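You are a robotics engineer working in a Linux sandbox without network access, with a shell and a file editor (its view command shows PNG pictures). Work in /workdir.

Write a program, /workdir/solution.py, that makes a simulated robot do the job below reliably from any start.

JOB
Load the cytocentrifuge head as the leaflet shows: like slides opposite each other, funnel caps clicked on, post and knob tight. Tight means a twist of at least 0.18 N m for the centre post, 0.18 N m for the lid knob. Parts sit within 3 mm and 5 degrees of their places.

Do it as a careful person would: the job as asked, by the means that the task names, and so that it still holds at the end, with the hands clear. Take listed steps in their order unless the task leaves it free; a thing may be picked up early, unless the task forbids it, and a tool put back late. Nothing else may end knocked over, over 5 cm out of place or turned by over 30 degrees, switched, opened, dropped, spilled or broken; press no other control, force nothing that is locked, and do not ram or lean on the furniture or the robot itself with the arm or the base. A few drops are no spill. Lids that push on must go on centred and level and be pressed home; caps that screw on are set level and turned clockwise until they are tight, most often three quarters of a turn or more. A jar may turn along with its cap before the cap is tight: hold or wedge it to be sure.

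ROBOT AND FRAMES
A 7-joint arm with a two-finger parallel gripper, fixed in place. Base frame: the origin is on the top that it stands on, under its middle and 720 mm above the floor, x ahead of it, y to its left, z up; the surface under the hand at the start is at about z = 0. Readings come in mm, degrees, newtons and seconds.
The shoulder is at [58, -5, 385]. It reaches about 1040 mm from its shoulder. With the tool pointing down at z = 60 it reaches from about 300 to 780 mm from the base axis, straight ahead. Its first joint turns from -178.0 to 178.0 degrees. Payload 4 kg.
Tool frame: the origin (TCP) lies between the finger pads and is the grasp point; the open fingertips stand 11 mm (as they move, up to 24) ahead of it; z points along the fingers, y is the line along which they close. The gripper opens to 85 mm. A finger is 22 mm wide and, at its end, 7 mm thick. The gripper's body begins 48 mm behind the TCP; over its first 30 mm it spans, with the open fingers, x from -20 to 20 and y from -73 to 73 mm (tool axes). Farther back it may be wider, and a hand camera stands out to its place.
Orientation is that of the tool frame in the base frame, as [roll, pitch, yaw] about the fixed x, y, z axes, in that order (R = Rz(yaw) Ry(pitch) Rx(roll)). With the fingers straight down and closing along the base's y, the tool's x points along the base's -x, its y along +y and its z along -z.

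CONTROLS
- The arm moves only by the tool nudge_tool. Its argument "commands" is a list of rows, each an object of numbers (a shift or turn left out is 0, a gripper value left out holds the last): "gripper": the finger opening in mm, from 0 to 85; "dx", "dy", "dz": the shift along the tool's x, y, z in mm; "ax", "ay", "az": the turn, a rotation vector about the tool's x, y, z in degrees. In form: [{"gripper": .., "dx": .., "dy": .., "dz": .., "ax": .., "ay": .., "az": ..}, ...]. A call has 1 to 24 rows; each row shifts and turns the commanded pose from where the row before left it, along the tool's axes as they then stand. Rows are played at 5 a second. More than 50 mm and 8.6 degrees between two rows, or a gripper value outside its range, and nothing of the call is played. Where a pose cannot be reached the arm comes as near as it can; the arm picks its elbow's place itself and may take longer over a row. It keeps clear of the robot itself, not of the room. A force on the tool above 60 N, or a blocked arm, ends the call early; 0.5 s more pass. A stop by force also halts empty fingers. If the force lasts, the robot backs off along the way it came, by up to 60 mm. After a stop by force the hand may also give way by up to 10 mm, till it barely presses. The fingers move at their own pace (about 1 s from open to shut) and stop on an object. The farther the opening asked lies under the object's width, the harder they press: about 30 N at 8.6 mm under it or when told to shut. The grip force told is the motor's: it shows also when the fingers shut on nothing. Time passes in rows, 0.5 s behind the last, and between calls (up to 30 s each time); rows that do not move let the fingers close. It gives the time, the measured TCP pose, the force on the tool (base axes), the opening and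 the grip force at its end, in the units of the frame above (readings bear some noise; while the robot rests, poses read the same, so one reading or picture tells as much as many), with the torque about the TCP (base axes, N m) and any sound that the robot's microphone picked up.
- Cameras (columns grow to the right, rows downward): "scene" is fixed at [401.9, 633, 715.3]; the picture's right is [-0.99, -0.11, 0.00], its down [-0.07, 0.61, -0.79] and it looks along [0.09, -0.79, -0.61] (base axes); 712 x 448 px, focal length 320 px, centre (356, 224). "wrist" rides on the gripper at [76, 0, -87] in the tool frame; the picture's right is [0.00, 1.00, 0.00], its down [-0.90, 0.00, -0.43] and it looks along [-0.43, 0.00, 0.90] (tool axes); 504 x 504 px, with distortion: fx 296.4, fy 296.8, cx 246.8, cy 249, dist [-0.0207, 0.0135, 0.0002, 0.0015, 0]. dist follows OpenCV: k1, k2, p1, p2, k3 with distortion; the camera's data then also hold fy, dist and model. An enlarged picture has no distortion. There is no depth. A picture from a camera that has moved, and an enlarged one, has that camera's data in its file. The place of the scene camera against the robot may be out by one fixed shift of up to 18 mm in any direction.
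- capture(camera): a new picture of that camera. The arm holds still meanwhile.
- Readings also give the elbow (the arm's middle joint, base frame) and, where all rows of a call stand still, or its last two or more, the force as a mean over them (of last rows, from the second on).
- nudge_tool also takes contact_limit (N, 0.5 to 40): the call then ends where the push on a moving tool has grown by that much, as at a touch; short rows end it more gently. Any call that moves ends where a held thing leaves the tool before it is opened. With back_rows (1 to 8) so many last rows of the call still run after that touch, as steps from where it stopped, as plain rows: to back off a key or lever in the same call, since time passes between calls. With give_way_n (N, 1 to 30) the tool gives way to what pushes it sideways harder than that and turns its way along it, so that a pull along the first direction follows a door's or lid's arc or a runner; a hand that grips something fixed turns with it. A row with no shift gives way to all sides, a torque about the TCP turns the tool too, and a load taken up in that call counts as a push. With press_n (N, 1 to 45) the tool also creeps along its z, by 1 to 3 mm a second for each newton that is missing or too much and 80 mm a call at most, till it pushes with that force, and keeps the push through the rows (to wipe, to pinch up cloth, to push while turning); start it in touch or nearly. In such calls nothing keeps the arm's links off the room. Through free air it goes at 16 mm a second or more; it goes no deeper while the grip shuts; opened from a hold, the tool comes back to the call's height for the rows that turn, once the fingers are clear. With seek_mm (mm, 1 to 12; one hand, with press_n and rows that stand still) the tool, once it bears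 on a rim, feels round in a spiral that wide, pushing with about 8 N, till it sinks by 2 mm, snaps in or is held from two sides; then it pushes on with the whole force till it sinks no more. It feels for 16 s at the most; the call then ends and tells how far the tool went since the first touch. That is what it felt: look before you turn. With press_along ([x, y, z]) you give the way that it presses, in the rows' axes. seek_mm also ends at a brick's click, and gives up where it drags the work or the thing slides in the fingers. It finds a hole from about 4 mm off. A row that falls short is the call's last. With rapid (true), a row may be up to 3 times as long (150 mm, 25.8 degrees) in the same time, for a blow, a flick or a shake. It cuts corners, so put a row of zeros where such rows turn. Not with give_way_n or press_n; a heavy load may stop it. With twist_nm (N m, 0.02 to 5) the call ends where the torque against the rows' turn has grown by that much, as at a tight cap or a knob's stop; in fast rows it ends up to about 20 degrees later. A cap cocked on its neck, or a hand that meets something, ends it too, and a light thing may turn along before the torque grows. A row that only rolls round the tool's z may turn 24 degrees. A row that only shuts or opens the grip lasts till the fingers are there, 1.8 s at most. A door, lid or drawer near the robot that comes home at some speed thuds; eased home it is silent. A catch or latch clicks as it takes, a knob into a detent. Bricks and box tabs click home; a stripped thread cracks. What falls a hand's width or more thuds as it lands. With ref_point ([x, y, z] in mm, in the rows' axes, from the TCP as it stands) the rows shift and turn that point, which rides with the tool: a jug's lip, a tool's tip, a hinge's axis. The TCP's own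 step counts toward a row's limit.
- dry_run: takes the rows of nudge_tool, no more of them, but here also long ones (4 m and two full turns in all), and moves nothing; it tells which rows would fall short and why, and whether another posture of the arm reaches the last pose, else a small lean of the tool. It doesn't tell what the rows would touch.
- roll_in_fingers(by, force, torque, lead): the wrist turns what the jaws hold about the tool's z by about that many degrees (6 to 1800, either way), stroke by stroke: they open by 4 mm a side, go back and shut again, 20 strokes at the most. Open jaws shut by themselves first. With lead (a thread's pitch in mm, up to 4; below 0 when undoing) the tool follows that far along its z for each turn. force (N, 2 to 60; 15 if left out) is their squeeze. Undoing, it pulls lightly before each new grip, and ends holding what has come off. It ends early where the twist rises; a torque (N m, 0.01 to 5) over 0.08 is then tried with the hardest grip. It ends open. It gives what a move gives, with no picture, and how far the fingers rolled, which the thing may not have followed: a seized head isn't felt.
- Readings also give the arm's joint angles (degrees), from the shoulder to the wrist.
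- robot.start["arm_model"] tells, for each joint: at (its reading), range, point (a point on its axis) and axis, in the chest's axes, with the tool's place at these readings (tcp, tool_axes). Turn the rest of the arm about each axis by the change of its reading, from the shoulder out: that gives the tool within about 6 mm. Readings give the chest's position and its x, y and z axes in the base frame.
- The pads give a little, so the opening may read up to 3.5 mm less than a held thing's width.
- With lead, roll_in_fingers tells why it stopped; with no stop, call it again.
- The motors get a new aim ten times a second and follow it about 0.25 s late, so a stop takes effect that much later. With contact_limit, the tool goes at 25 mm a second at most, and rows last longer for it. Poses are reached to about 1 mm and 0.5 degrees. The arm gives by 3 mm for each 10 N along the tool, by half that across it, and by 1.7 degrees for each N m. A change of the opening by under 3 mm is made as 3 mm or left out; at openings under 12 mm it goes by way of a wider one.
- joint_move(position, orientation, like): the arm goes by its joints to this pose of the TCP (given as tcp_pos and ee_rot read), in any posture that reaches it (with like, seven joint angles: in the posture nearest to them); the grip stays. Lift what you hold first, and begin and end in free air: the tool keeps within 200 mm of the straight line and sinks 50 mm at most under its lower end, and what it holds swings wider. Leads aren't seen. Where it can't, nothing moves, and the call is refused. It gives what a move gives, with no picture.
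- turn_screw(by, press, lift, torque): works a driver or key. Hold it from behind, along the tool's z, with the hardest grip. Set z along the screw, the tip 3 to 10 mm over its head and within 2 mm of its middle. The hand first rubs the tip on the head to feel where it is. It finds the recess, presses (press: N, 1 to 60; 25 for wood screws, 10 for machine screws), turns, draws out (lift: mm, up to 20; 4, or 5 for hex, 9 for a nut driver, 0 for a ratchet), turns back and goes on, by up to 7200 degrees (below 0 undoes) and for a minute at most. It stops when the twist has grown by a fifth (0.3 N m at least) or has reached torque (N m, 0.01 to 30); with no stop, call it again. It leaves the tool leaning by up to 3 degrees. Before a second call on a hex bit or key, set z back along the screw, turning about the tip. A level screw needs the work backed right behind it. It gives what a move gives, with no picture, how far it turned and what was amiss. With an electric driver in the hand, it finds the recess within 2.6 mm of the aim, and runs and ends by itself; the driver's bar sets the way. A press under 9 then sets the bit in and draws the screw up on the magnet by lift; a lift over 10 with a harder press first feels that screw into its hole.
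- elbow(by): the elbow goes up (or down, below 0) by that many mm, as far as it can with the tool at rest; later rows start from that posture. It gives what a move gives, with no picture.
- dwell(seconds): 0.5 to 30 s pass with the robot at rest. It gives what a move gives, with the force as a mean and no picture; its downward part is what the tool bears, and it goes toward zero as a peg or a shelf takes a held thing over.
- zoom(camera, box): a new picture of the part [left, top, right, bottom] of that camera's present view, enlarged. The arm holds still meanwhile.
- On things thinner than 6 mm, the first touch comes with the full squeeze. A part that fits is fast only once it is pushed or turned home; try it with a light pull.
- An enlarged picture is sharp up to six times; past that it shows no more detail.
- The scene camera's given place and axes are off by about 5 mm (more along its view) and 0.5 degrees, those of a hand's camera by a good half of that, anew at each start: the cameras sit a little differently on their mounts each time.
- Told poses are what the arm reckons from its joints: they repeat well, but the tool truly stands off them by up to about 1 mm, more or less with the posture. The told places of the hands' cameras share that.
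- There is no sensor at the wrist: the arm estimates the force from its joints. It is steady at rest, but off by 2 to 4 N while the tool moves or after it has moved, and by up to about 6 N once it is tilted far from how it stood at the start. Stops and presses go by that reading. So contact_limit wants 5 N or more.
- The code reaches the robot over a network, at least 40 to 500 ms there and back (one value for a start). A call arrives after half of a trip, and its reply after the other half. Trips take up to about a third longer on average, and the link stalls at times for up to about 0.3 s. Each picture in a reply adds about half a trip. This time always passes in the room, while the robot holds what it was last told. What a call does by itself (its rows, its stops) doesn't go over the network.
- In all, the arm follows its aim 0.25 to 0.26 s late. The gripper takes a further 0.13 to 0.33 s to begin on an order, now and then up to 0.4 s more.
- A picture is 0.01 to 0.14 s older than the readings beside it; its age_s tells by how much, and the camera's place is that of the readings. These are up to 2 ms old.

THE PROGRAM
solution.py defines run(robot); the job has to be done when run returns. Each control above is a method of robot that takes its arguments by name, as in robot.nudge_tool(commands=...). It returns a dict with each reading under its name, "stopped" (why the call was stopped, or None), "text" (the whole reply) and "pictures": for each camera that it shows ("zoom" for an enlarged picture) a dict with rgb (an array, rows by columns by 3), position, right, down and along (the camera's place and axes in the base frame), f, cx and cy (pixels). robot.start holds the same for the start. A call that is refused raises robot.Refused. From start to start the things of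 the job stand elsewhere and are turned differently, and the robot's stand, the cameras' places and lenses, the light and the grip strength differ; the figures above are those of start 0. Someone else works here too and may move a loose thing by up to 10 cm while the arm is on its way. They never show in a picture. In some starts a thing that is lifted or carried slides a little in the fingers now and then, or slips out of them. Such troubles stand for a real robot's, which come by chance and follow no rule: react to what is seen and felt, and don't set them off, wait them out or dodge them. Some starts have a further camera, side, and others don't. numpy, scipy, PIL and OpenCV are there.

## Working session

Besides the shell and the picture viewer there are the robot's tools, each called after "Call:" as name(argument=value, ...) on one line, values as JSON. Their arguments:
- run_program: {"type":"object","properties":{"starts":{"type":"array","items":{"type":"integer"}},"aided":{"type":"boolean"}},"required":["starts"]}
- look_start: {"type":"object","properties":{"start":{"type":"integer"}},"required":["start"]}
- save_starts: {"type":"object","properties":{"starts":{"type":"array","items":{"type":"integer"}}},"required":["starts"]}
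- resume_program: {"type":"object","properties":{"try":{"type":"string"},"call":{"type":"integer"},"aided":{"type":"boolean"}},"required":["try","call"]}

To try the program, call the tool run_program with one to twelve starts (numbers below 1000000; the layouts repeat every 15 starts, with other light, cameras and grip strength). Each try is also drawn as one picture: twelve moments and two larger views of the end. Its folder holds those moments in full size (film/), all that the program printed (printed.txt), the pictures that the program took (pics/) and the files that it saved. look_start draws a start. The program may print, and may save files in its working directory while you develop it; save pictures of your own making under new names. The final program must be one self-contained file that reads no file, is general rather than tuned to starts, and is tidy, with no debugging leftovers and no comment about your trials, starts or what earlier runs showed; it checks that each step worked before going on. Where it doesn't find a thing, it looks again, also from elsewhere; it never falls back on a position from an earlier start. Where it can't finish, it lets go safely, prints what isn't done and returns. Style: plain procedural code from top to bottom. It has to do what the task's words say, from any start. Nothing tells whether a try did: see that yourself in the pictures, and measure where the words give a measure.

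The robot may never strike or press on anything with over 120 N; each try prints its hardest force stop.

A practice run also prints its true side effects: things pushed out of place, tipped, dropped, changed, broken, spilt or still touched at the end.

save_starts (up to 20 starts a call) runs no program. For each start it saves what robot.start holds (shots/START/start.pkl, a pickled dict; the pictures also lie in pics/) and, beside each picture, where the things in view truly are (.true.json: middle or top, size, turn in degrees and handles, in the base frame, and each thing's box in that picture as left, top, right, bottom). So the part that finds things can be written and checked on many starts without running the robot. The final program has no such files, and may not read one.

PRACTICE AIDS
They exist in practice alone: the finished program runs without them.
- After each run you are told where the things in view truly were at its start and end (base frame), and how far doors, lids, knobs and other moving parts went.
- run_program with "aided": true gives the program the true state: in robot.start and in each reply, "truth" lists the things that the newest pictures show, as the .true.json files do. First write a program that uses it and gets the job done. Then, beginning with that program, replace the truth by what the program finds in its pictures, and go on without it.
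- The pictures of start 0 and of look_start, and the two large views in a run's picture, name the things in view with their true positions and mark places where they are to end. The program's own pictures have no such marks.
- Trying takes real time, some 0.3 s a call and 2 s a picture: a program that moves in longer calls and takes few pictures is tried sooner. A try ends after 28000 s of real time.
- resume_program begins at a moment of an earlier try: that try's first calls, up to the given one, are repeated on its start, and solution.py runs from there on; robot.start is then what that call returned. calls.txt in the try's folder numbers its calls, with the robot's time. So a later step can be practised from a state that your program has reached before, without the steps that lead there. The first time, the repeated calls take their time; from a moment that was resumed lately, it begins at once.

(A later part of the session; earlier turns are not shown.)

```bash
cd /workdir; grep -E "SNAP|TAKE|LOWERED|PRINT" runs/015_start0/log.txt | cut -c1-130; echo; grep -E "SNAP|TAKE|LOWERED|PRINT" runs/015_start6/log.txt | cut -c1-130; grep -B12 -A3 "slipped" runs/015_start6/log.txt | cut -c1-220
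```

```text
38 SNAP found real 172s
38 TAKE plate (-30, 0, 0)
49   LOWERED plate [ 0.   0.1 -0.4] [ 0.1 -0.1 -0. ]
52 SNAP plate real 261s
52 TAKE post (30, -14, 0)
63   LOWERED post [-0.2 -0.6  2.4] [ 0.1 -0.1 -0.1]
75 SNAP post real 541s
75 TAKE clip (-90, 0, 0)
88   LOWERED clip [-0.1  0.1 -0.2] [-0.   0.1  0.1]
91 TAKE clip (-90, 0, 0)
103   LOWERED clip [-0.4  0.  -0.2] [-0.  -0.  -0.1]
106 TAKE clip (-90, 0, 0)
118   LOWERED clip [ 0.5  0.4 -0.4] [0.1 0.  0.2]
121 TAKE clip (-90, 0, 0)
133   LOWERED clip [-0.1  0.2 -0.1] [-0.   0.1 -0.2]
136 SNAP clip real 885s
136 TAKE slide (-90, 0, 0)
147   LOWERED slide [-0.3  0.5 -0.3] [ 0.  -0.  -0.1]
150 TAKE slide (-90, 0, 0)
161   LOWERED slide [ 0.6 -0.2 -0.9] [-0.  -0.2 -0.1]
164 TAKE slide (-90, 0, 0)
178   LOWERED slide [ 0.7  0.4 -1. ] [-0.1  0.   0. ]
181 TAKE slide (-90, 0, 0)
193   LOWERED slide [-0.3 -0.5 -1. ] [-0.1 -0.1  0. ]
196 SNAP slide real 1259s
196 TAKE funnel (75, -24, 0)
210   LOWERED funnel [ 0.6  0.1 -0.9] [0.2 0.  0.1]
213 TAKE funnel (90, -8, 0)
227   LOWERED funnel [-0.5 -0.8 -0.5] [-0.3  0.1 -0. ]
230 TAKE funnel (90, 0, 0)
243   LOWERED funnel [-0.3 -1.3 -1.3] [-0.4  0.   0. ]
246 TAKE funnel (60, -36, 0)
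256   LOWERED funnel [-1.2 -0.9 -0.3] [-0.   0.2 -0.1]
258 TAKE funnel (90, 0, 0)
270   LOWERED funnel [ 0.6 -0.3 -0.8] [ 0.3 -0.2 -0.2]
273 PRINT the funnel does not stand in its seat
273 TAKE funnel (90, 0, 0)
278 PRINT the funnel was not where it had been
278 TAKE funnel (90, 0, 0)
292   LOWERED funnel [-0.  -0.4 49.4] [0.3 0.1 0.1]
300   LOWERED funnel [-0.  -0.7 49.7] [-0.1  0.2 -0.1]
307   LOWERED funnel [ 0.4 -1.5 49.3] [-0.2 -0.1 -0. ]
314   LOWERED funnel [ 0.6 -1.3 49.3] [-0.3 -0.   0.4]
323   LOWERED funnel [ 1.  -0.7 49.6] [-0.1 -0.4  0.1]
324 PRINT the funnel does not go into its seat
329   LOWERED funnel [ 0.1 -4.5 23.1] [ 0.4 -0.   0.1]

38 SNAP found real 189s
38 TAKE plate (-30, -6, 0)
49   LOWERED plate [-0.1  0.1  0. ] [ 0.   0.  -0.2]
52 SNAP plate real 273s
52 TAKE post (0, -26, 0)
65   LOWERED post [-0.5 -0.2  5. ] [-0.1 -0.  -0. ]
77 SNAP post real 595s
77 TAKE clip (-90, 0, 0)
85 PRINT the clip has slipped out of the fingers
85 TAKE clip (-90, 0, 0)
94 PRINT the clip was not where it had been
94 TAKE clip (-90, 0, 3)
104 PRINT the clip was not where it had been
104 TAKE clip (90, 0, 3)
114 PRINT the clip was not where it had been
114 TAKE clip (90, 0, 3)
124 PRINT the clip was not where it had been
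124 TAKE clip (-90, 0, 3)
160 PRINT the clip was not where it had been
160 TAKE clip (-90, 0, 3)
171 PRINT the clip was not where it had been
76 nudge_tool 5  t273/593 [500.1 -56.9 195.4] F [-0.5  0.9 -0.9] Tz -0.12 op 35.6 0.0 
77   FIT 15 stands_in post 0.88 d [ 0.4 -0.4  0. ] [0. 0. 0.] at [499.9 -56.9  36.2] y-161.1 tilt0.0
77 SNAP post real 595s
77 TAKE clip (-90, 0, 0)
78 nudge_tool 24  t280/607 [466.8 118.7 195.8] F [-0.2  0.1  0.3] Tz -0.06 op 52.6 0.1 
79 nudge_tool 7  t282/612 [462.  141.8 115.9] F [1.2 0.2 0.1] Tz -0.08 op 52.6 0.1 
80   FIT 16 grip clip 0.93 d [-0.4 -0.2  0. ] [0.  0.  1.2] at [461.6 141.6   4. ] y133.1 tilt0.0
81 nudge_tool 5 {'contact_limit': 12} t287/622 [462.2 141.7  60.6] F [1.3 1.  1. ] Tz 0.04 op 52.6 0.1 
82 nudge_tool 3  t289/628 [462.4 141.7  60.8] F [1.2 0.4 0.4] Tz 0.03 op 33.8 32.6 
83 nudge_tool 5  t290/633 [462.2 141.3  95.8] F [ 1.6  1.2 -1.9] Tz -0.30 op 33.8 33.3 
84 nudge_tool 17  t292/637 [462.2 133.4 227. ] F [0.6 0.5 0.2] Tz -0.13 op 0.0 26.6 stopped in row 4: the held thing left the tool; the commanded pose is 
85 nudge_tool 15  t296/646 [449.9  -8.3 221.2] F [0.8 1.1 1.1] Tz -0.05 op 0.0 26.2  heard: thud, thud
85 PRINT the clip has slipped out of the fingers
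85 TAKE clip (-90, 0, 0)
86 nudge_tool 6  t298/650 [450.3  -6.9 276.5] F [ 0.7 -0.1 -0.6] Tz -0.11 op 52.6 0.0 
87   FIT 17 grip clip 0.26 d [9.3 6.3 0. ] [-0.  -0.  -7.6] at [451.9   3.6 164.4] y37.8 tilt0.1
```

```bash
cd /workdir; ls; ls runs; wc -l src/*; cat src/a_head.py src/b_shapes.py
```

```text
__pycache__
build.sh
dev.py
devv.py
fs.py
lib0.py
mont.py
o1.txt
o2.txt
old_dev_motion.py
pfit.py
pics
runs
shots
solution.py
src
start0
t1.py
t10.py
t2.py
t3.py
t4.py
t5.py
t6.py
t7.py
t8.py
t9.py
tools.py
v
x1.py
x2.py
002_start3
003_start9
004_start9
005_start9
006_start4
007_start6
008_start11
008_start12
008_start14
008_start4
008_start6
008_start8
009_start0
010_start0
011_start0
012_start0
013_start0
014_start0
015_start0
015_start6
   84 src/a_head.py
  120 src/b_shapes.py
  196 src/c_vision.py
  186 src/d_motion.py
  139 src/e_finding.py
   98 src/f_planning.py
  248 src/g_handling.py
  153 src/h_job.py
 1224 total
"""Loads the cytocentrifuge head in the leaflet's order: carrier plate, centre post, clips, slides,
funnels, caps, lid, knob.

Each part is found by matching an edge model to pictures of the hand camera, is measured again in
the fingers, and is lowered into its measured seat with a limit on the force. Lengths are in mm,
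angles in degrees, and a pose is a 4 x 4 matrix.
"""
import itertools
import math
from types import SimpleNamespace

import cv2
import numpy as np
from scipy.ndimage import gaussian_filter1d
from scipy.optimize import least_squares
from scipy.spatial import ConvexHull
from scipy.spatial.transform import Rotation

UP = np.array([0.0, 0.0, 1.0])


class Trouble(Exception):
    """A step that could not be done."""


# ---------------------------------------------------------------- poses

def turn(vector):
    return Rotation.from_rotvec(np.asarray(vector, float), degrees=True).as_matrix()


def rotvec(rot):
    return Rotation.from_matrix(rot[:3, :3]).as_rotvec(degrees=True)


def pose(place=(0, 0, 0), rot=None):
    result = np.eye(4)
    result[:3, 3] = place
    if rot is not None:
        result[:3, :3] = rot[:3, :3]
    return result


def upright(place, yaw=0.0):
    return pose(place, turn([0, 0, yaw]))


def shifted(frame, by):
    return pose(frame[:3, 3] + by, frame)


def inverse(frame):
    return pose(-frame[:3, :3].T @ frame[:3, 3], frame[:3, :3].T)


def apply(frame, points):
    return np.asarray(points, float) @ frame[:3, :3].T + frame[:3, 3]


def heading(yaw):
    return np.array([math.cos(math.radians(yaw)), math.sin(math.radians(yaw)), 0.0])


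def bearing(vector):
    return math.degrees(math.atan2(vector[1], vector[0]))


def yaw_of(frame):
    return bearing(frame[:3, 0])


def tilt_of(frame):
    return math.degrees(math.acos(min(1.0, abs(frame[2, 2]))))


def wrap(angle, period=360.0):
    return (angle + period / 2) % period - period / 2


def apart(a, b):
    """Level distance between two poses."""
    return float(np.linalg.norm(a[:2, 3] - b[:2, 3]))


# ---------------------------------------------------------------- edge models
# A shape has straight edges, rings (x, y, z, radius), drums (x, y, z0, radius0, z1, radius1) whose
# outline depends on the view, and convex solids that hide what lies behind them.

def shape(lines=(), rings=(), drums=(), solids=()):
    return SimpleNamespace(lines=list(lines), rings=list(rings), drums=list(drums), solids=list(solids))


def joined(*shapes):
    return shape(*(sum((getattr(s, key) for s in shapes), []) for key in ("lines", "rings", "drums", "solids")))


def planes_of(corners):
    return np.unique(ConvexHull(corners).equations.round(5), axis=0)


def block(corners):
    corners = np.array(corners, float)
    planes = planes_of(corners)
    on = np.abs(corners @ planes[:, :3].T + planes[:, 3]) < 0.01
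    lines = [corners[[i, j]] for i in range(len(corners)) for j in range(i) if (on[i] & on[j]).sum() >= 2]
    return shape(lines, solids=[planes])


def box(xs, ys, zs):
    return block([(x, y, z) for x in xs for y in ys for z in zs])


def wall_along_x(xs, section):
    return block([(x, y, z) for x in xs for y, z in section])


def wall_along_y(ys, section):
    return block([(x, y, z) for y in ys for x, z in section])


def drum(z0, r0, z1, r1, y=0.0, rims=(True, True)):
    ends = ((z0, r0), (z1, r1))
    corners = [np.array([0, y, z]) + r * heading(a) for z, r in ends for a in range(0, 360, 20)]
    rings = [(0, y, z, r) for (z, r), sharp in zip(ends, rims) if sharp]
    return shape(rings=rings, drums=[(0, y, z0, r0, z1, r1)], solids=[planes_of(corners)])


def moved_solids(solids, frame):
    back = inverse(frame)
    return [planes @ back for planes in solids]


def moved(model, frame):
    """The shape in another upright frame."""
    rings = [(*apply(frame, ring[:3]), ring[3]) for ring in model.rings]
    drums = [(*apply(frame, (x, y, z0)), r0, z1 + frame[2, 3], r1) for x, y, z0, r0, z1, r1 in model.drums]
    return shape([apply(frame, line) for line in model.lines], rings, drums, moved_solids(model.solids, frame))


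def with_twin(model):
    """The shape and its mirror image in x."""
    flip = np.diag([-1.0, 1.0, 1.0, 1.0])
    return joined(model, moved(model, flip))


def square(half, z):
    corners = np.array([(half, half, z), (-half, half, z), (-half, -half, z), (half, -half, z)])
    return shape([corners[[i, i - 1]] for i in range(4)])


def points_of(model, step=7.0):
    """Points all along a shape's edges."""
    circles = model.rings + [(x, y, z, r) for x, y, z0, r0, z1, r1 in model.drums
                             for z, r in np.linspace((z0, r0), (z1, r1), int((z1 - z0) / step) + 2)]
    return np.concatenate([np.linspace(a, b, int(np.linalg.norm(b - a) / step) + 2) for a, b in model.lines]
                          + [[(x, y, z) + r * heading(a) for a in range(0, 360, 20)] for x, y, z, r in circles])


# Every part has its origin at the middle of its foot. Clip, slide and funnel have y towards their back.
HUB = joined(block([(x * h, y * h, z) for h, z in ((8, 12), (8, 29), (6, 33)) for x in (-1, 1) for y in (-1, 1)]),
             drum(33, 4, 50.5, 4, rims=(False, False)), shape(rings=[(0, 0, 52, 3)]))
RIM = shape(rings=[(0, 0, 40.5, 100.4), (0, 0, 40.5, 97.9), (0, 0, 32.5, 89.8)])
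BOWL = joined(HUB, RIM)
BOWL_WALL = joined(*[moved(box((-14, 14), (90, 101), (0, 41)), upright((0, 0, 0), a)) for a in range(0, 360, 15)])
POCKET = joined(with_twin(wall_along_y((-11.4, 11.4), [(17.4, 0), (20.4, 0), (20.4, 12), (18.9, 12), (17.4, 9.5)])),
                *[wall_along_x((-17.4, 17.4), [(s * 8.4, 0), (s * 11.4, 0), (s * 11.4, 12), (s * 9.9, 12), (s * 8.4, 9.5)])
                  for s in (-1, 1)])
POCKETS = [upright(70 * heading(a + 90) + 6 * UP, a) for a in (0, 90, 180, 270)]
PLATE = joined(drum(0, 86, 6, 86, rims=(False, True)), drum(6, 23.7, 24, 23.7, rims=(False, True)), square(8.3, 24),
               *[moved(POCKET, seat) for seat in POCKETS])
POST = joined(drum(0, 13.9, 6, 13.9), drum(6, 11.9, 36, 11.9, rims=(False, False)),
              drum(38, 12.8, 62, 12.8, rims=(False, False)), drum(62, 11.8, 69, 11.8, rims=(False, True)),
              drum(69, 3.85, 103.5, 3.85, rims=(False, False)), shape(rings=[(0, 0, 25, 12), (0, 0, 105.3, 3)]))
CLIP = joined(wall_along_x((-17, 17), [(5, 0), (8, 0), (8, 58), (6.8, 58), (5, 54)]),
              with_twin(wall_along_y((-8, 5), [(13.6, 0), (17, 0), (17, 52), (15.4, 52), (13.6, 48)])),
              with_twin(wall_along_x((9, 13.6), [(-8, 0), (-3.7, 0), (-3.7, 48), (-5.6, 52), (-8, 52)])),
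              box((-13.6, 13.6), (-8, 5), (0, 6)))
SLIDE = joined(box((-13, 13), (-0.6, 0.6), (0, 76)),
               shape([np.array([(-13, y, 56), (13, y, 56)]) for y in (-0.6, 0.6)]))
CUP_Y = -19.1
FUNNEL = joined(box((-13, 13), (-1.7, 1.7), (0, 54)), drum(50, 11, 66, 11, CUP_Y, (False, True)),
                drum(14.5, 5.1, 50, 11, CUP_Y, (False, False)), shape(rings=[(0, CUP_Y, 66, 8.9)]),
                shape(solids=box((-5, 5), (CUP_Y, -1.8), (16, 26)).solids))
CAP = joined(drum(0, 13.8, 10.5, 13.8, rims=(True, False)), shape(rings=[(0, 0, 11.6, 13.4)]))
KNOB = joined(drum(5.5, 17, 20.5, 17, rims=(True, False)), shape(rings=[(0, 0, 21.7, 16.7)]))
LID = joined(drum(77, 19, 95, 19), shape(rings=[(0, 0, 95, 4.7), (0, 0, 8.4, 95.9), (0, 0, 5, 95.9)]))
PEDESTAL = joined(box((-150, 130), (-135, 215), (75, 106)), moved(drum(0, 55, 400, 55), pose((60, 0, 0))))
CAMERA_HOUSING = box((40, 108), (-18, 18), (-125, -81))


def fingertip(opening):
    """How far the fingertips stand ahead of the TCP."""
    return 24 - 13 * (min(opening, 85) / 85) ** 2.4


def hand_shape(opening):
    tip, gap = fingertip(opening), opening / 2
    pad = box((gap, gap + 7), (-11, 11), (tip - 38, tip))
    link = block([(x, y, z) for y in (-15, 15)
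                  for x, z in ((gap + 7, tip - 13), (gap + 17, tip - 18), (gap + 2, tip - 40), (60 + gap / 3, -48), (12, -60))])
    fingers = moved(with_twin(joined(pad, link)), upright((0, 0, 0), 90))
    return joined(fingers, box((-20, 20), (-70, 70), (-78, -48)), box((-66, 40), (-40, 40), (-150, -78)))
```

```bash
cd /workdir; cat src/c_vision.py src/d_motion.py
```

```text
# ---------------------------------------------------------------- matching a shape to pictures
# A view holds a picture without distortion, its camera's pose (x right, y down, z along) and the
# solids that stand in its way.

def project(view, points):
    local = (points - view.camera[:3, 3]) @ view.camera[:3, :3]
    return local[..., :2] / np.maximum(local[..., 2:], 1.0) * view.focal + view.centre


def unproject(view, pixels, z):
    """Where the rays through these pixels meet the level z."""
    flat = (np.asarray(pixels, float) - view.centre) / view.focal
    rays = np.concatenate([flat, np.ones_like(flat[..., :1])], -1) @ view.camera[:3, :3].T
    return view.camera[:3, 3] + rays * ((z - view.camera[2, 3]) / np.minimum(rays[..., 2:], -1e-3))


def inside(view, pixels, margin=0):
    height, width = view.image.shape[:2]
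    return ((pixels >= margin) & (pixels <= np.array([width, height]) - 1 - margin)).all(-1)


def hidden(points, eye, solids):
    result = np.zeros(points.shape[:-1], bool)
    for planes in solids:
        start = points @ planes[:, :3].T + planes[:, 3] + 0.06
        slope = (eye - points) @ planes[:, :3].T
        crossing = -start / np.where(np.abs(slope) < 1e-9, 1e-9, slope)
        enter = np.where(slope <= -1e-9, crossing, 0).max(-1).clip(0)
        leave = np.where(slope > -1e-9, crossing, 1).min(-1).clip(None, 1)
        result |= enter < leave
    return result


def outline(model, frame, view, length=22, samples=8):
    """The shape's edges that a view shows, in pieces of about that many pixels: (piece, sample, xyz)."""
    eye = apply(inverse(frame), view.camera[:3, 3])
    step = length * np.linalg.norm(eye - 30 * UP) / view.focal
    lines = list(model.lines)
    for x, y, z0, r0, z1, r1 in model.drums:
        to_eye = eye - (x, y, z0)
        cosine = (r0 + (r1 - r0) / (z1 - z0) * to_eye[2]) / max(np.linalg.norm(to_eye[:2]), 1e-6)
        for side in (-1, 1) if abs(cosine) < 0.9 else ():
            out = heading(bearing(to_eye) + side * math.degrees(math.acos(cosine)))
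            lines.append(np.array([(x, y, z0) + r0 * out, (x, y, z1) + r1 * out]))
    pieces = [np.zeros((0, samples, 3))]
    for a, b in lines:
        count = max(1, round(np.linalg.norm(b - a) / step))
        share = (np.arange(count * samples) + 1.5) / (count * samples + 2)
        pieces.append((a + share[:, None] * (b - a)).reshape(count, samples, 3))
    straight = np.concatenate(pieces)
    touching = sum((straight @ planes[:, :3].T + planes[:, 3]).max(-1).mean(-1) < 0.02 for planes in model.solids)
    pieces = [straight[np.broadcast_to(touching < 2, len(straight))]]
    for x, y, z, radius in model.rings:
        count = max(6, round(2 * math.pi * radius / step))
        angle = np.arange(count * samples) * 2 * math.pi / (count * samples)
        ring = np.stack([x + radius * np.cos(angle), y + radius * np.sin(angle), np.full_like(angle, z)], -1)
        pieces.append(ring.reshape(count, samples, 3))
    pieces = np.concatenate(pieces)
    pixels = project(view, apply(frame, pieces))
    keep = inside(view, pixels, 3).all(1) & (np.linalg.norm(pixels[:, -1] - pixels[:, 0], axis=-1) > length / 5)
    pieces = pieces[keep]
    solids = model.solids + moved_solids(view.solids, inverse(frame))
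    return pieces[~hidden(pieces[:, [0, samples // 2, -1]], eye, solids).any(1)]


def edge_field(view, blur):
    """Edge directions as complex numbers of twice the angle, near 1 in size on any clear edge."""
    if not view.fields:
        smooth = cv2.GaussianBlur(view.image, (0, 0), 1.1)
        gx, gy = cv2.Sobel(smooth, -1, 1, 0), cv2.Sobel(smooth, -1, 0, 1)
        energy = (gx * gx + gy * gy).sum(-1)
        field = np.dstack([(gx * gx - gy * gy).sum(-1), (2 * gx * gy).sum(-1)])
        view.fields[0] = field / (energy + 6 * np.median(energy) + 1e-3)[..., None]
    if blur not in view.fields:
        view.fields[blur] = cv2.GaussianBlur(view.fields[0], (0, 0), blur)
    return view.fields[blur][..., 0] + 1j * view.fields[blur][..., 1]


def agreement(view, pieces, rots, places, blur):
    """For each trial pose: how well the picture's edges run along the pieces."""
    field = edge_field(view, blur)
    ends = np.einsum("nij,pkj->npki", rots, pieces[:, [0, -1]], optimize=True) + places[:, None, None]
    pixels = project(view, ends)
    along = (pixels[:, :, 1] - pixels[:, :, 0]) @ np.array([1, 1j])
    middle = pixels.mean(2).round().astype(int)
    seen = inside(view, middle)
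    middle[~seen] = 0
    value = -(field[middle[..., 1], middle[..., 0]] * np.conj(along ** 2)).real / (np.abs(along) ** 2 + 1e-9)
    return (value * seen).sum(1)


def varied(frame, changes, pivot):
    """Rotations and places of a pose after changes (shift, turn about a pivot), all in its own axes."""
    rots = frame[:3, :3] @ turn(changes[:, 3:])
    return rots, apply(frame, changes[:, :3] + pivot) - rots @ pivot


def changed(frame, change, pivot):
    rots, places = varied(frame, np.array([change]), pivot)
    return pose(places[0], rots[0])


def search(model, frame, views, span, pivot):
    """The best pose within a span about a guess, by a random search that narrows step by step."""
    random = np.random.default_rng(0)
    outlines = [outline(model, frame, view, 12, 2) for view in views]
    outlines = [pieces[random.permutation(len(pieces))[:170]] for pieces in outlines]
    changes = random.uniform(-1, 1, (3000, 6)) * span
    changes[:500] *= 0.3
    for blur, spread, count in ((4, 0.12, 50), (2.5, 0.06, 25), (1.5, 0.03, 10), (1, 0.015, 4), (1, 0, 1)):
        rots, places = varied(frame, changes, pivot)
        score = sum(agreement(view, pieces, rots, places, blur) for view, pieces in zip(views, outlines))
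        best = changes[np.argsort(-score)[:count]]
        changes = np.vstack([best, best[np.arange(1000) % count] + random.normal(0, spread, (1000, 6)) * span])
        changes = changes.clip(-1.3 * span, 1.3 * span)
    return changed(frame, best[0], pivot)


def find_edges(view, points, window):
    """For each piece: its normal, its middle, the offset of the edge found near it, and a weight."""
    pixels = project(view, points)
    along = pixels[:, -1] - pixels[:, 0]
    normal = along[:, ::-1] * (1, -1) / np.linalg.norm(along, axis=1, keepdims=True)
    offsets = np.arange(-window - 4, window + 5)
    grid = (pixels[:, :, None] + normal[:, None, None] * offsets[:, None]).astype(np.float32)
    strips = cv2.remap(view.image, grid.reshape(len(points), -1, 2), None, cv2.INTER_LINEAR,
                       borderMode=cv2.BORDER_REPLICATE).reshape(len(points), -1, len(offsets), 3)
    slope = np.linalg.norm(gaussian_filter1d(strips.mean(1), 1.0, axis=1, order=1), axis=-1)
    before, here, after = slope[:, 3:-5], slope[:, 4:-4], slope[:, 5:-3]
    floor = np.percentile(slope, 25) * 2.5 + 0.15
    strength = np.where((here > before) & (here >= after) & (here > floor), here / (here + 2 * floor), 0)
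    pick = (strength * np.exp(-(offsets[4:-4] / window) ** 2)).argmax(1)
    rows = np.arange(len(points))
    a, b, c = before[rows, pick], here[rows, pick], after[rows, pick]
    offset = offsets[4:-4][pick] + (0.5 * (a - c) / np.minimum(a - 2 * b + c, -1e-6)).clip(-0.5, 0.5)
    return normal, pixels.mean(1), offset, strength[rows, pick]


def matches(model, frame, view, window):
    pieces = outline(model, frame, view)
    if len(pieces) == 0:
        return None
    normal, middle, offset, weight = find_edges(view, apply(frame, pieces), window)
    return SimpleNamespace(view=view, points=pieces.mean(1), normal=normal, offset=offset, weight=weight,
                           goal=project(view, apply(frame, pieces.mean(1))) + normal * offset[:, None])


def misses(match, frame, view):
    return ((project(view, apply(frame, match.points)) - match.goal) * match.normal).sum(1) * match.weight


def share_seen(model, frame, views):
    """The share of the shape's visible edges that the pictures confirm."""
    found = [m for m in (matches(model, frame, view, 3) for view in views) if m]
    hits = sum(int(((np.abs(m.offset) < 1.6) & (m.weight > 0)).sum()) for m in found)
    return hits / max(12, sum(len(m.offset) for m in found))


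def fit(model, guess, views, span, pivot=(0, 0, 0), searching=True):
    """The pose of a shape near a guess, and the share of its edges seen there.

    The span gives how far the guess may be off: along and about the shape's own x, y and z."""
    span, pivot = np.array(span, float), np.array(pivot, float)
    frame = search(model, guess, views, span, pivot) if searching else guess
    back = inverse(guess) @ frame
    change = np.concatenate([apply(back, pivot) - pivot, rotvec(back)])
    free = span > 0

    def frame_at(values):
        change[free] = values
        return changed(guess, change, pivot)

    def residuals(values):
        trial = frame_at(values)
        return np.concatenate([misses(m, trial, m.view) for m in found] + [values / span[free]])

    for window in (5, 3, 3):
        found = [m for m in (matches(model, frame, view, window) for view in views) if m]
        frame = frame_at(least_squares(residuals, change[free].copy(), loss="soft_l1", f_scale=0.4).x)
    return frame, share_seen(model, frame, views)




def mount_error_from(sights, frame):
    """How the camera truly sits, and the pose of one upright thing, from its matches in several views."""
    def unpack(values):
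        return pose(values[:3], turn(values[3:6])), frame @ upright(values[6:9], values[9])

    def residuals(values):
        error, trial = unpack(values)
        for match in sights:
            match.view.camera = match.view.told @ error
        return np.concatenate([misses(m, trial, m.view) for m in sights] + [values / (3, 3, 3, 0.4, 0.4, 0.4, 50, 50, 0.1, 50)])

    return unpack(least_squares(residuals, np.zeros(10), loss="soft_l1", f_scale=1.5).x)
# ---------------------------------------------------------------- moving the arm
# arm.tool is the measured pose of the tool and arm.aim the pose last commanded. While the fingers
# hold a part, arm.part is that thing and arm.hold its pose in the tool frame.

SHOULDER = np.array([60.0, 0.0, 385.0])
WRIST_TO_TCP = 310.0
REACH = (256.0, 724.0)
CLEAR_HEIGHT = 165.0
ROW_KEYS = ("dx", "dy", "dz", "ax", "ay", "az")
FINGERS_DOWN = np.diag([1.0, -1.0, -1.0])

arm = SimpleNamespace()


def hand(yaw, lean=0.0):
    """The tool pointing down with its camera towards yaw, the fingertips leaning towards that side."""
    return turn([0, 0, yaw]) @ FINGERS_DOWN @ turn([0, lean, 0])


def yaw_and_lean(tool):
    """Splits the tool's orientation into a yaw and a lean (a rotation vector in the tool's axes)."""
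    axis = np.cross(-UP, tool[:3, 2])
    size = np.linalg.norm(axis)
    level = turn(-axis / max(size, 1e-9) * math.degrees(math.atan2(size, -tool[2, 2]))) @ tool[:3, :3]
    return yaw_of(level), rotvec(level.T @ tool[:3, :3])


def azimuth(frame):
    return bearing(frame[:3, 3] - SHOULDER)


def stretch(tool):
    return np.linalg.norm(tool[:3, 3] - WRIST_TO_TCP * tool[:3, 2] - SHOULDER)


def in_reach(tool):
    return REACH[0] <= stretch(tool) <= REACH[1]


def leaned_into_reach(tool):
    axis = np.cross(heading(azimuth(tool)), UP)
    for _ in range(100):
        if in_reach(tool):
            break
        tool = pose(tool[:3, 3], turn(axis * (0.5 if stretch(tool) > REACH[1] else -0.5)) @ tool[:3, :3])
    return tool


def note(reply):
    arm.tool = pose(reply["tcp_pos"], Rotation.from_euler("xyz", reply["ee_rot"], degrees=True).as_matrix())
    arm.roll = reply["joint angles"][6]
    arm.force = np.array(reply["ft_force"])
    arm.opening = reply["opening"]
    arm.heard += str(reply.get("heard", ""))
    if arm.part is not None:
        arm.part.frame = arm.tool @ arm.hold
    return reply


def play(rows, **options):
    """Plays rows in as many calls as they need; tells why they stopped, if they did."""
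    for first in range(0, len(rows), 24):
        stopped = note(arm.robot.nudge_tool(commands=rows[first:first + 24], **options))["stopped"]
        if stopped:
            arm.aim, arm.aim_known = arm.tool, False
            return stopped
    return None


def rows_through(poses, step):
    rows, last = [], arm.aim
    for goal in poses:
        shift, spin = goal[:3, 3] - last[:3, 3], rotvec(inverse(last) @ goal)
        count = max(1, math.ceil(max(np.linalg.norm(shift) / step, np.linalg.norm(spin) / 8.3)))
        for i in range(count):
            local = (last[:3, :3] @ turn(spin * i / count)).T @ shift
            rows.append(dict(zip(ROW_KEYS, (np.concatenate([local, spin]) / count).tolist())))
        last = goal
    return rows


def move(*poses, step=45, opening=None, **options):
    """Goes through poses in free air and comes to rest; tells why it stopped, if it did."""
    rows = rows_through(poses, step) + [{"dz": 0.0}] * 2
    if opening is not None:
        rows[0]["gripper"] = float(opening)
    stopped = play(rows, **options)
    if stopped:
        return stopped
    error = inverse(poses[-1]) @ arm.tool
    if np.linalg.norm(error[:3, 3]) > 5 or np.linalg.norm(rotvec(error)) > 3:
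        arm.aim, arm.aim_known = arm.tool, False
        return "fell short"
    trust = 0.4 if arm.aim_known else 1.0
    arm.aim, arm.aim_known = poses[-1] @ pose(error[:3, 3] * trust, turn(rotvec(error) * trust)), True
    return None


def set_fingers(opening):
    play([{"gripper": float(opening)}, {"dz": 0.0}, {"dz": 0.0}])


def route(goal, way):
    """Poses that lead up, across and down to a goal. The hand turns the way that its last joint allows."""
    (yaw0, lean0), (yaw1, lean1) = yaw_and_lean(arm.aim), yaw_and_lean(goal)
    roll0 = arm.roll + wrap(yaw0 - azimuth(arm.aim) - arm.roll)
    roll1 = wrap(yaw1 - azimuth(goal))
    if way:
        roll1 -= math.copysign(360, roll1)
    yaw0, yaw1 = azimuth(arm.aim) + roll0, azimuth(goal) + roll1
    below = 25 if arm.part is None else np.linalg.norm(arm.hold[:3, 3]) + 5
    start, end = arm.aim[:3, 3].copy(), goal[:3, 3].copy()
    start[2] = end[2] = max(start[2], end[2], CLEAR_HEIGHT + below)
    count = math.ceil(max(np.linalg.norm(end - start) / 45, (abs(yaw1 - yaw0) + np.linalg.norm(lean1 - lean0)) / 8, 1))
    return [leaned_into_reach(pose(start + (end - start) * u, hand(yaw0 + (yaw1 - yaw0) * u) @ turn(lean0 + (lean1 - lean0) * u)))
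            for u in np.linspace(0, 1, count + 1)] + [goal]


def travel(goal, opening=None):
    for way in (0, 0, 1):
        stopped = move(*route(goal, way), opening=opening)
        if not stopped:
            return
    raise Trouble(f"the arm did not get to {goal[:3, 3].round()}: {stopped}")


# ---------------------------------------------------------------- the hand camera

def camera_pose(picture):
    axes = np.column_stack([picture["right"], picture["down"], picture["along"]])
    return pose(picture["position"], Rotation.from_matrix(axes).as_matrix())


def begin(robot):
    arm.robot, arm.part, arm.hold, arm.heard = robot, None, None, ""
    note(robot.start)
    arm.aim, arm.aim_known = arm.tool, True
    picture = robot.start["pictures"]["wrist"]
    arm.mount = inverse(arm.tool) @ camera_pose(picture)
    arm.mount_error = np.eye(4)
    arm.lens = SimpleNamespace(focal=picture["f"], centre=np.array([picture["cx"], picture["cy"]]),
                               size=np.array(picture["rgb"].shape[1::-1]))


def enlarge(left, top, side):
    """A view of a square part of the hand camera's picture."""
    picture = arm.robot.zoom(camera="wrist", box=[left, top, left + side, top + side])["pictures"]["zoom"]
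    told = camera_pose(picture)
    return SimpleNamespace(image=picture["rgb"].astype(np.float32), told=told, camera=told @ arm.mount_error,
                           focal=picture["f"], centre=np.array([picture["cx"], picture["cy"]]) - 0.5,
                           solids=moved_solids(hand_shape(arm.opening).solids, arm.tool), fields={})


def look(model, frame, margin):
    """A view that just holds a shape at a pose, with a margin round it."""
    points = points_of(model)
    whole = SimpleNamespace(camera=arm.tool @ arm.mount @ arm.mount_error, **vars(arm.lens))
    pixels = project(whole, apply(frame, points)).clip(0, whole.size)
    border = margin * whole.focal / np.linalg.norm(whole.camera[:3, 3] - apply(frame, np.mean(points, 0)))
    side = int(np.clip(np.ptp(pixels, axis=0).max() + 2 * border, whole.size.min() / 5, whole.size.min() - 8))
    left, top = ((pixels.min(0) + pixels.max(0) - side) / 2).clip(0, whole.size - side)
    return enlarge(int(left), int(top), side)


def camera_over(point, yaw, distance, slant=0.0):
    """The tool pose that puts the camera at a distance over a point, slanting towards the side of yaw."""
    eye = point + distance * (UP * math.cos(math.radians(slant)) + heading(yaw) * math.sin(math.radians(slant)))
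    rot = hand(yaw)
    for _ in range(3):
        rot = leaned_into_reach(pose(eye - rot @ arm.mount[:3, 3], rot))[:3, :3]
    return leaned_into_reach(pose(eye - rot @ arm.mount[:3, 3], rot))


SURVEYS = (((660, 22, (-32, 0, 32)), (430, 8, (48, 0, -48)), (330, -20, (-45, 5, 55))),
           ((400, -10, (70, 25, -22, -70)), (580, 12, (-50, -17, 17, 50)), (720, 28, (18, -18))))


def survey(round_):
    """Views of the whole work space from above; each round takes them from other places."""
    views = []
    side = int(0.62 * arm.lens.size.min())
    for radius, lean, bearings in SURVEYS[round_]:
        for towards in bearings:
            travel(leaned_into_reach(pose(SHOULDER * (1, 1, 0) + radius * heading(towards) + 335 * UP, hand(towards, lean))))
            views += [enlarge(left, 0, side) for left in (0, int(arm.lens.size[0]) - side)]
    return views
```

```bash
cd /workdir; cat src/e_finding.py src/f_planning.py
```

```text
# ---------------------------------------------------------------- finding the things

TRAY_TOP = 4.0
MAP_STEP = 1.25


def kind(name, model, count, period, level, hues=(), width=0, tip=0, entry=0, slack=2.0, holder=None, bulk=None):
    """What is known of one kind of part.

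    period: the turn after which it looks the same again (0 if round); level: the height of its most
    telling edges; width and tip: how wide the fingers meet it and how high over its foot they end;
    entry: how high over its seat it first engages; slack: how high it may stand when it is let go;
    holder: what hides its foot on the tray; bulk: the room it takes, where the model does not tell."""
    points = points_of(model)
    return SimpleNamespace(name=name, model=model, count=count, period=period, level=level, hues=hues, width=width,
                           opening=width + 18, tip=tip, entry=entry, slack=slack, holder=holder, bulk=bulk or model,
                           resting=joined(model, shape(solids=holder.solids)) if holder else model,
                           points=points, height=points[:, 2].max())


KINDS = {k.name: k for k in (
    kind("bowl", BOWL, 1, 90, 40.5, bulk=BOWL_WALL),
    kind("plate", PLATE, 1, 90, 18, (215,), 47.4, 9, 21),
    kind("post", POST, 1, 0, 69, (44,), 25.5, 43, 16, 7),
    kind("clip", CLIP, 4, 360, 55, (), 34, 34, 12, holder=box((-20, 20), (-11, 11), (0, 7))),
    kind("slide", SLIDE, 4, 180, 76, (-12, 47), 26, 61, 52, 3, holder=box((-16, 16), (-5, 5), (0, 25))),
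    kind("funnel", FUNNEL, 4, 360, 66, (), 22, 52.5, 46, 3, holder=box((-16, 16), (-5, 5), (0, 14))),
    kind("cap", CAP, 4, 0, 11.6, (134,), 28, 1.5, 9, 4),
    kind("lid", LID, 1, 0, 95, (), 38, 80, 32, 2.5, bulk=joined(LID, drum(0, 96, 77, 96))),
    kind("knob", KNOB, 1, 0, 21.7, (3,), 34, 8, 14, 8))}

world = SimpleNamespace()


def white_of(views):
    pixels = np.concatenate([view.image[::8, ::8].reshape(-1, 3) for view in views]) + 1
    return np.median(pixels / pixels.mean(1, keepdims=True), 0)


def hue_mask(image, hue):
    hsv = cv2.cvtColor((image / world.white / 255).astype(np.float32), cv2.COLOR_RGB2HSV)
    return (np.abs(wrap(hsv[..., 0] - hue)) < 16) & (hsv[..., 1] > 0.25) & (hsv[..., 2] > 0.08)


def templates(of_kind):
    """The middle of the edges on the kind's level, and for each trial yaw a filter that answers to them."""
    above = SimpleNamespace(camera=pose((0, 0, 5000), FINGERS_DOWN), focal=5000, centre=np.full(2, 200.0),
                            image=np.zeros((400, 400)), solids=[])
    pieces = outline(of_kind.model, np.eye(4), above, 2, 2)
    pieces = pieces[(np.abs(pieces[..., 2] - of_kind.level) < 4).all(1)] @ np.array([1, 1j, 0])
    middle = pieces.mean()
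    half = int(np.abs(pieces - middle).max() / MAP_STEP) + 2
    filters = {}
    for yaw in range(0, 1 if of_kind.name in ("bowl", "funnel") else of_kind.period or 1, 15):
        turned = (pieces - middle) * np.exp(1j * math.radians(yaw)) / MAP_STEP
        at, along = turned.mean(1) + half * (1 + 1j), turned[:, 1] - turned[:, 0]
        kernel = np.zeros((2 * half + 1, 2 * half + 1), complex)
        np.add.at(kernel, (at.imag.round().astype(int), at.real.round().astype(int)), -(along / abs(along)) ** 2 / len(at))
        filters[yaw] = np.dstack([kernel.real, kernel.imag]).astype(np.float32)
    return np.array([middle.real, middle.imag, of_kind.level]), filters


def sightings(of_kind, filters, view, level):
    """Places where a view, laid flat on the kind's level, shows its edges and colour: (score, place, yaw)."""
    height, width = view.image.shape[:2]
    corners = unproject(view, [(0, 0), (width, 0), (0, height), (width, height)], level)
    low, high = corners.min(0).clip(-100, None), corners.max(0).clip(None, 1100)
    low[1], high[1] = max(corners[:, 1].min(), -750), min(corners[:, 1].max(), 750)
    if (high - low)[:2].min() < 30:
        return []
    grid = np.dstack(np.meshgrid(np.arange(low[0], high[0], MAP_STEP), np.arange(low[1], high[1], MAP_STEP), level))
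    pixels = project(view, grid).astype(np.float32)
    flat = SimpleNamespace(image=cv2.remap(view.image, pixels, None, cv2.INTER_LINEAR, borderMode=cv2.BORDER_REFLECT), fields={})
    shown = inside(view, pixels, 2)
    field = edge_field(flat, 1) * shown
    if of_kind.hues:
        coloured = sum(hue_mask(flat.image, hue) for hue in of_kind.hues) * shown
        shown = cv2.blur(coloured.astype(np.float32), (17, 17) if of_kind.name != "slide" else (5, 5)) > 0.2
    if not shown.any():
        return []
    half = len(filters[0]) // 2
    field = np.pad(np.dstack([field.real, field.imag]).astype(np.float32), ((half, half), (half, half), (0, 0)))
    answers = np.array([cv2.matchTemplate(field, kernel, cv2.TM_CCORR) for kernel in filters.values()])
    score = answers.max(0) * shown
    peaks = np.argwhere((score == cv2.dilate(score, np.ones((15, 15)))) & (score > 0.12))
    return [(score[r, c], grid[r, c], list(filters)[answers[:, r, c].argmax()]) for r, c in peaks]


def best_views(views, point, count):
    """The views that look most steeply down on a point."""
    showing = [view for view in views if inside(view, project(view, point), 10)]
    return sorted(showing, key=lambda view: np.linalg.norm(view.camera[:2, 3] - point[:2]))[:count]


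def rough_score(model, guess, views):
    """How well the views bear out a whole shape within a few mm of a guess."""
    steps = np.array([(x, y, 0, 0, 0, a) for x in (-2, 0, 2) for y in (-2, 0, 2) for a in (-5, 0, 5)])
    rots, places = varied(guess, steps, np.zeros(3))
    outlines = [outline(model, guess, view, 10, 2) for view in views]
    total = sum(agreement(view, pieces, rots, places, 1) for view, pieces in zip(views, outlines))
    return np.max(total) / (10 + sum(map(len, outlines)))


def hue_of(of_kind, frame, views):
    """Which of the kind's hues the views show just under its level, if any."""
    spots = apply(frame, [(x, 0, of_kind.level - z) for x in (-8, -4, 0, 4, 8) for z in (3, 7, 11)])
    pixels = [project(view, spots).astype(np.float32)[None] for view in views]
    colours = np.concatenate([cv2.remap(view.image, at, None, cv2.INTER_LINEAR) for view, at in zip(views, pixels)])
    share, hue = max((hue_mask(colours, hue).mean(), hue) for hue in of_kind.hues)
    return hue if share > 0.45 else None


def detect(of_kind, views, count, taken=(), foot=TRAY_TOP):
    """Up to so many standing things of a kind, the surest first, away from the poses that are taken."""
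    middle, filters = templates(of_kind)
    seen = sorted((s for view in views for s in sightings(of_kind, filters, view, foot + of_kind.level)), key=lambda s: -s[0])
    guesses = []
    for _, place, yaw in [s for s in seen if all(apart(pose(s[1]), other) > 30 for other in taken)][:250]:
        near = best_views(views, place, 3)
        yaws = {"bowl": (-30, 0, 30), "funnel": range(0, 360, 20), "clip": (yaw, yaw + 180)}.get(of_kind.name, (yaw,))
        if near and all(np.linalg.norm(place - g[1]) > 3 for g in guesses) and len(guesses) * len(yaws) < 400:
            trials = [upright(place, trial) @ pose(-middle) for trial in yaws]
            scores = [rough_score(of_kind.resting, trial, near) for trial in trials]
            guesses.append((max(scores), place, trials[np.argmax(scores)], near))
    found, tries = [], 0
    for _, place, guess, near in sorted(guesses, key=lambda g: -g[0]):
        if tries >= 2 * count + 4 or sum(thing.share > 0.75 for thing in found) >= count:
            break
        if any(apart(guess, thing.frame) < 24 and thing.share > 0.7 for thing in found):
            continue
        tries += 1
        frame, share = fit(of_kind.resting, guess, near, (5, 5, 0, 0, 0, 20 * bool(of_kind.period)), middle)
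        hue = hue_of(of_kind, frame, near) if of_kind.hues else 0
        if share > 0.5 and hue is not None:
            found.append(SimpleNamespace(kind=of_kind, frame=frame, share=share, hue=hue, placed=False))
    found.sort(key=lambda thing: -thing.share)
    return [thing for i, thing in enumerate(found) if all(apart(thing.frame, other.frame) > 24 for other in found[:i])][:count]


# ---------------------------------------------------------------- choosing a grasp

HOVER = 40.0


def grasp_pose(thing, twist, lean, rise):
    """The tool on a thing: turned from its x axis by twist, leaning, the lowest fingertip corner at the kind's height."""
    k = thing.kind
    rot = hand(yaw_of(thing.frame) + twist, lean)
    corner = apply(thing.frame, (0, CUP_Y if k.name == "funnel" else 0, k.tip + rise))
    aside = 11 * np.clip(lean / 30, -1, 1) if k.name == "funnel" else 0
    lift = (11 - abs(aside)) * abs(math.sin(math.radians(lean)))
    return pose(corner + lift * UP + rot @ (aside, 0, -fingertip(k.width)), rot)


def backed_off(tool, distance):
    return tool @ pose((0, 0, -distance))


def look_pose(thing, grasp):
    return leaned_into_reach(backed_off(grasp, max(55, thing.kind.height - thing.kind.tip + 30)))


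def distance_to(points, solids):
    return min((points @ planes[:, :3].T + planes[:, 3]).max(1).min() for planes in solids)


def obstacles_near(frame, but):
    """Edge points and solids of all that the hand could meet near a pose."""
    shapes = [(t.kind.bulk, t.frame) for t in world.things
              if t is not but and apart(t.frame, frame) < 240] + [(PEDESTAL, np.eye(4))]
    return SimpleNamespace(points=np.concatenate([apply(at, points_of(model)) for model, at in shapes]),
                           solids=[planes for model, at in shapes for planes in moved_solids(model.solids, at)])


def hand_at(opening):
    model = joined(hand_shape(opening), CAMERA_HOUSING)
    return SimpleNamespace(points=points_of(model), solids=model.solids)


def clearance(tool, the_hand, obstacles):
    return min(distance_to(apply(tool, the_hand.points), obstacles.solids),
               distance_to(apply(inverse(tool), obstacles.points), the_hand.solids))


def roll_of(tool):
    return abs(wrap(yaw_and_lean(tool)[0] - azimuth(tool)))


def grasps(thing):
    """The grasps (twist, lean, rise) that reach a thing without touching anything, the best first."""
    k = thing.kind
    others = obstacles_near(thing.frame, thing)
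    itself = SimpleNamespace(points=apply(thing.frame, k.points), solids=moved_solids(k.model.solids, thing.frame))
    wide, narrow = hand_at(k.opening), hand_at(k.width + 5)
    options = []
    for twist in (90, -90) if k.name in ("clip", "slide") else range(-180, 180, 15):
        for lean in range(-42, 43, 2):
            tool = grasp_pose(thing, twist, lean, 0)
            if in_reach(tool) and in_reach(shifted(tool, 35 * UP)):
                askew = abs(wrap(twist - 90, 180)) / 4 + 12 * (twist < 0) if k.name == "funnel" else 0
                options.append((abs(lean) + askew + roll_of(tool) / 60 + 20 * (roll_of(tool) > 165), twist, lean))
    for _, twist, lean in sorted(options):
        for rise in (0, 3):
            tool = grasp_pose(thing, twist, lean, rise)
            if (clearance(tool, narrow, itself) > 1.2 and clearance(tool, wide, others) > 2.5
                    and clearance(look_pose(thing, tool), wide, others) > 8):
                yield twist, lean, rise
                break


def release_opening(of_kind):
    return of_kind.width + 9


def best_place(thing, hold, places, obstacles):
    """Of some places (host, seat in its frame), the one that the hand can best bring a thing to with this hold."""
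    the_hand = hand_at(release_opening(thing.kind))
    rated = []
    for rank, (host, seat) in enumerate(places):
        tool = host.frame @ seat @ inverse(hold)
        if in_reach(tool) and in_reach(shifted(tool, (thing.kind.entry + HOVER) * UP)):
            room = clearance(tool, the_hand, obstacles)
            if room > 2:
                rated.append((roll_of(tool) / 90 + 4 * (roll_of(tool) > 165) - min(room, 10), rank))
    return places[min(rated)[1]] if rated else None


def plan(thing, places):
    """A grasp, a host and a seat that go together, or None."""
    obstacles = obstacles_near(places[0][0].frame, thing)
    for grasp in grasps(thing):
        place = best_place(thing, inverse(grasp_pose(thing, *grasp)) @ thing.frame, places, obstacles)
        if place:
            return grasp, *place
    return None
```

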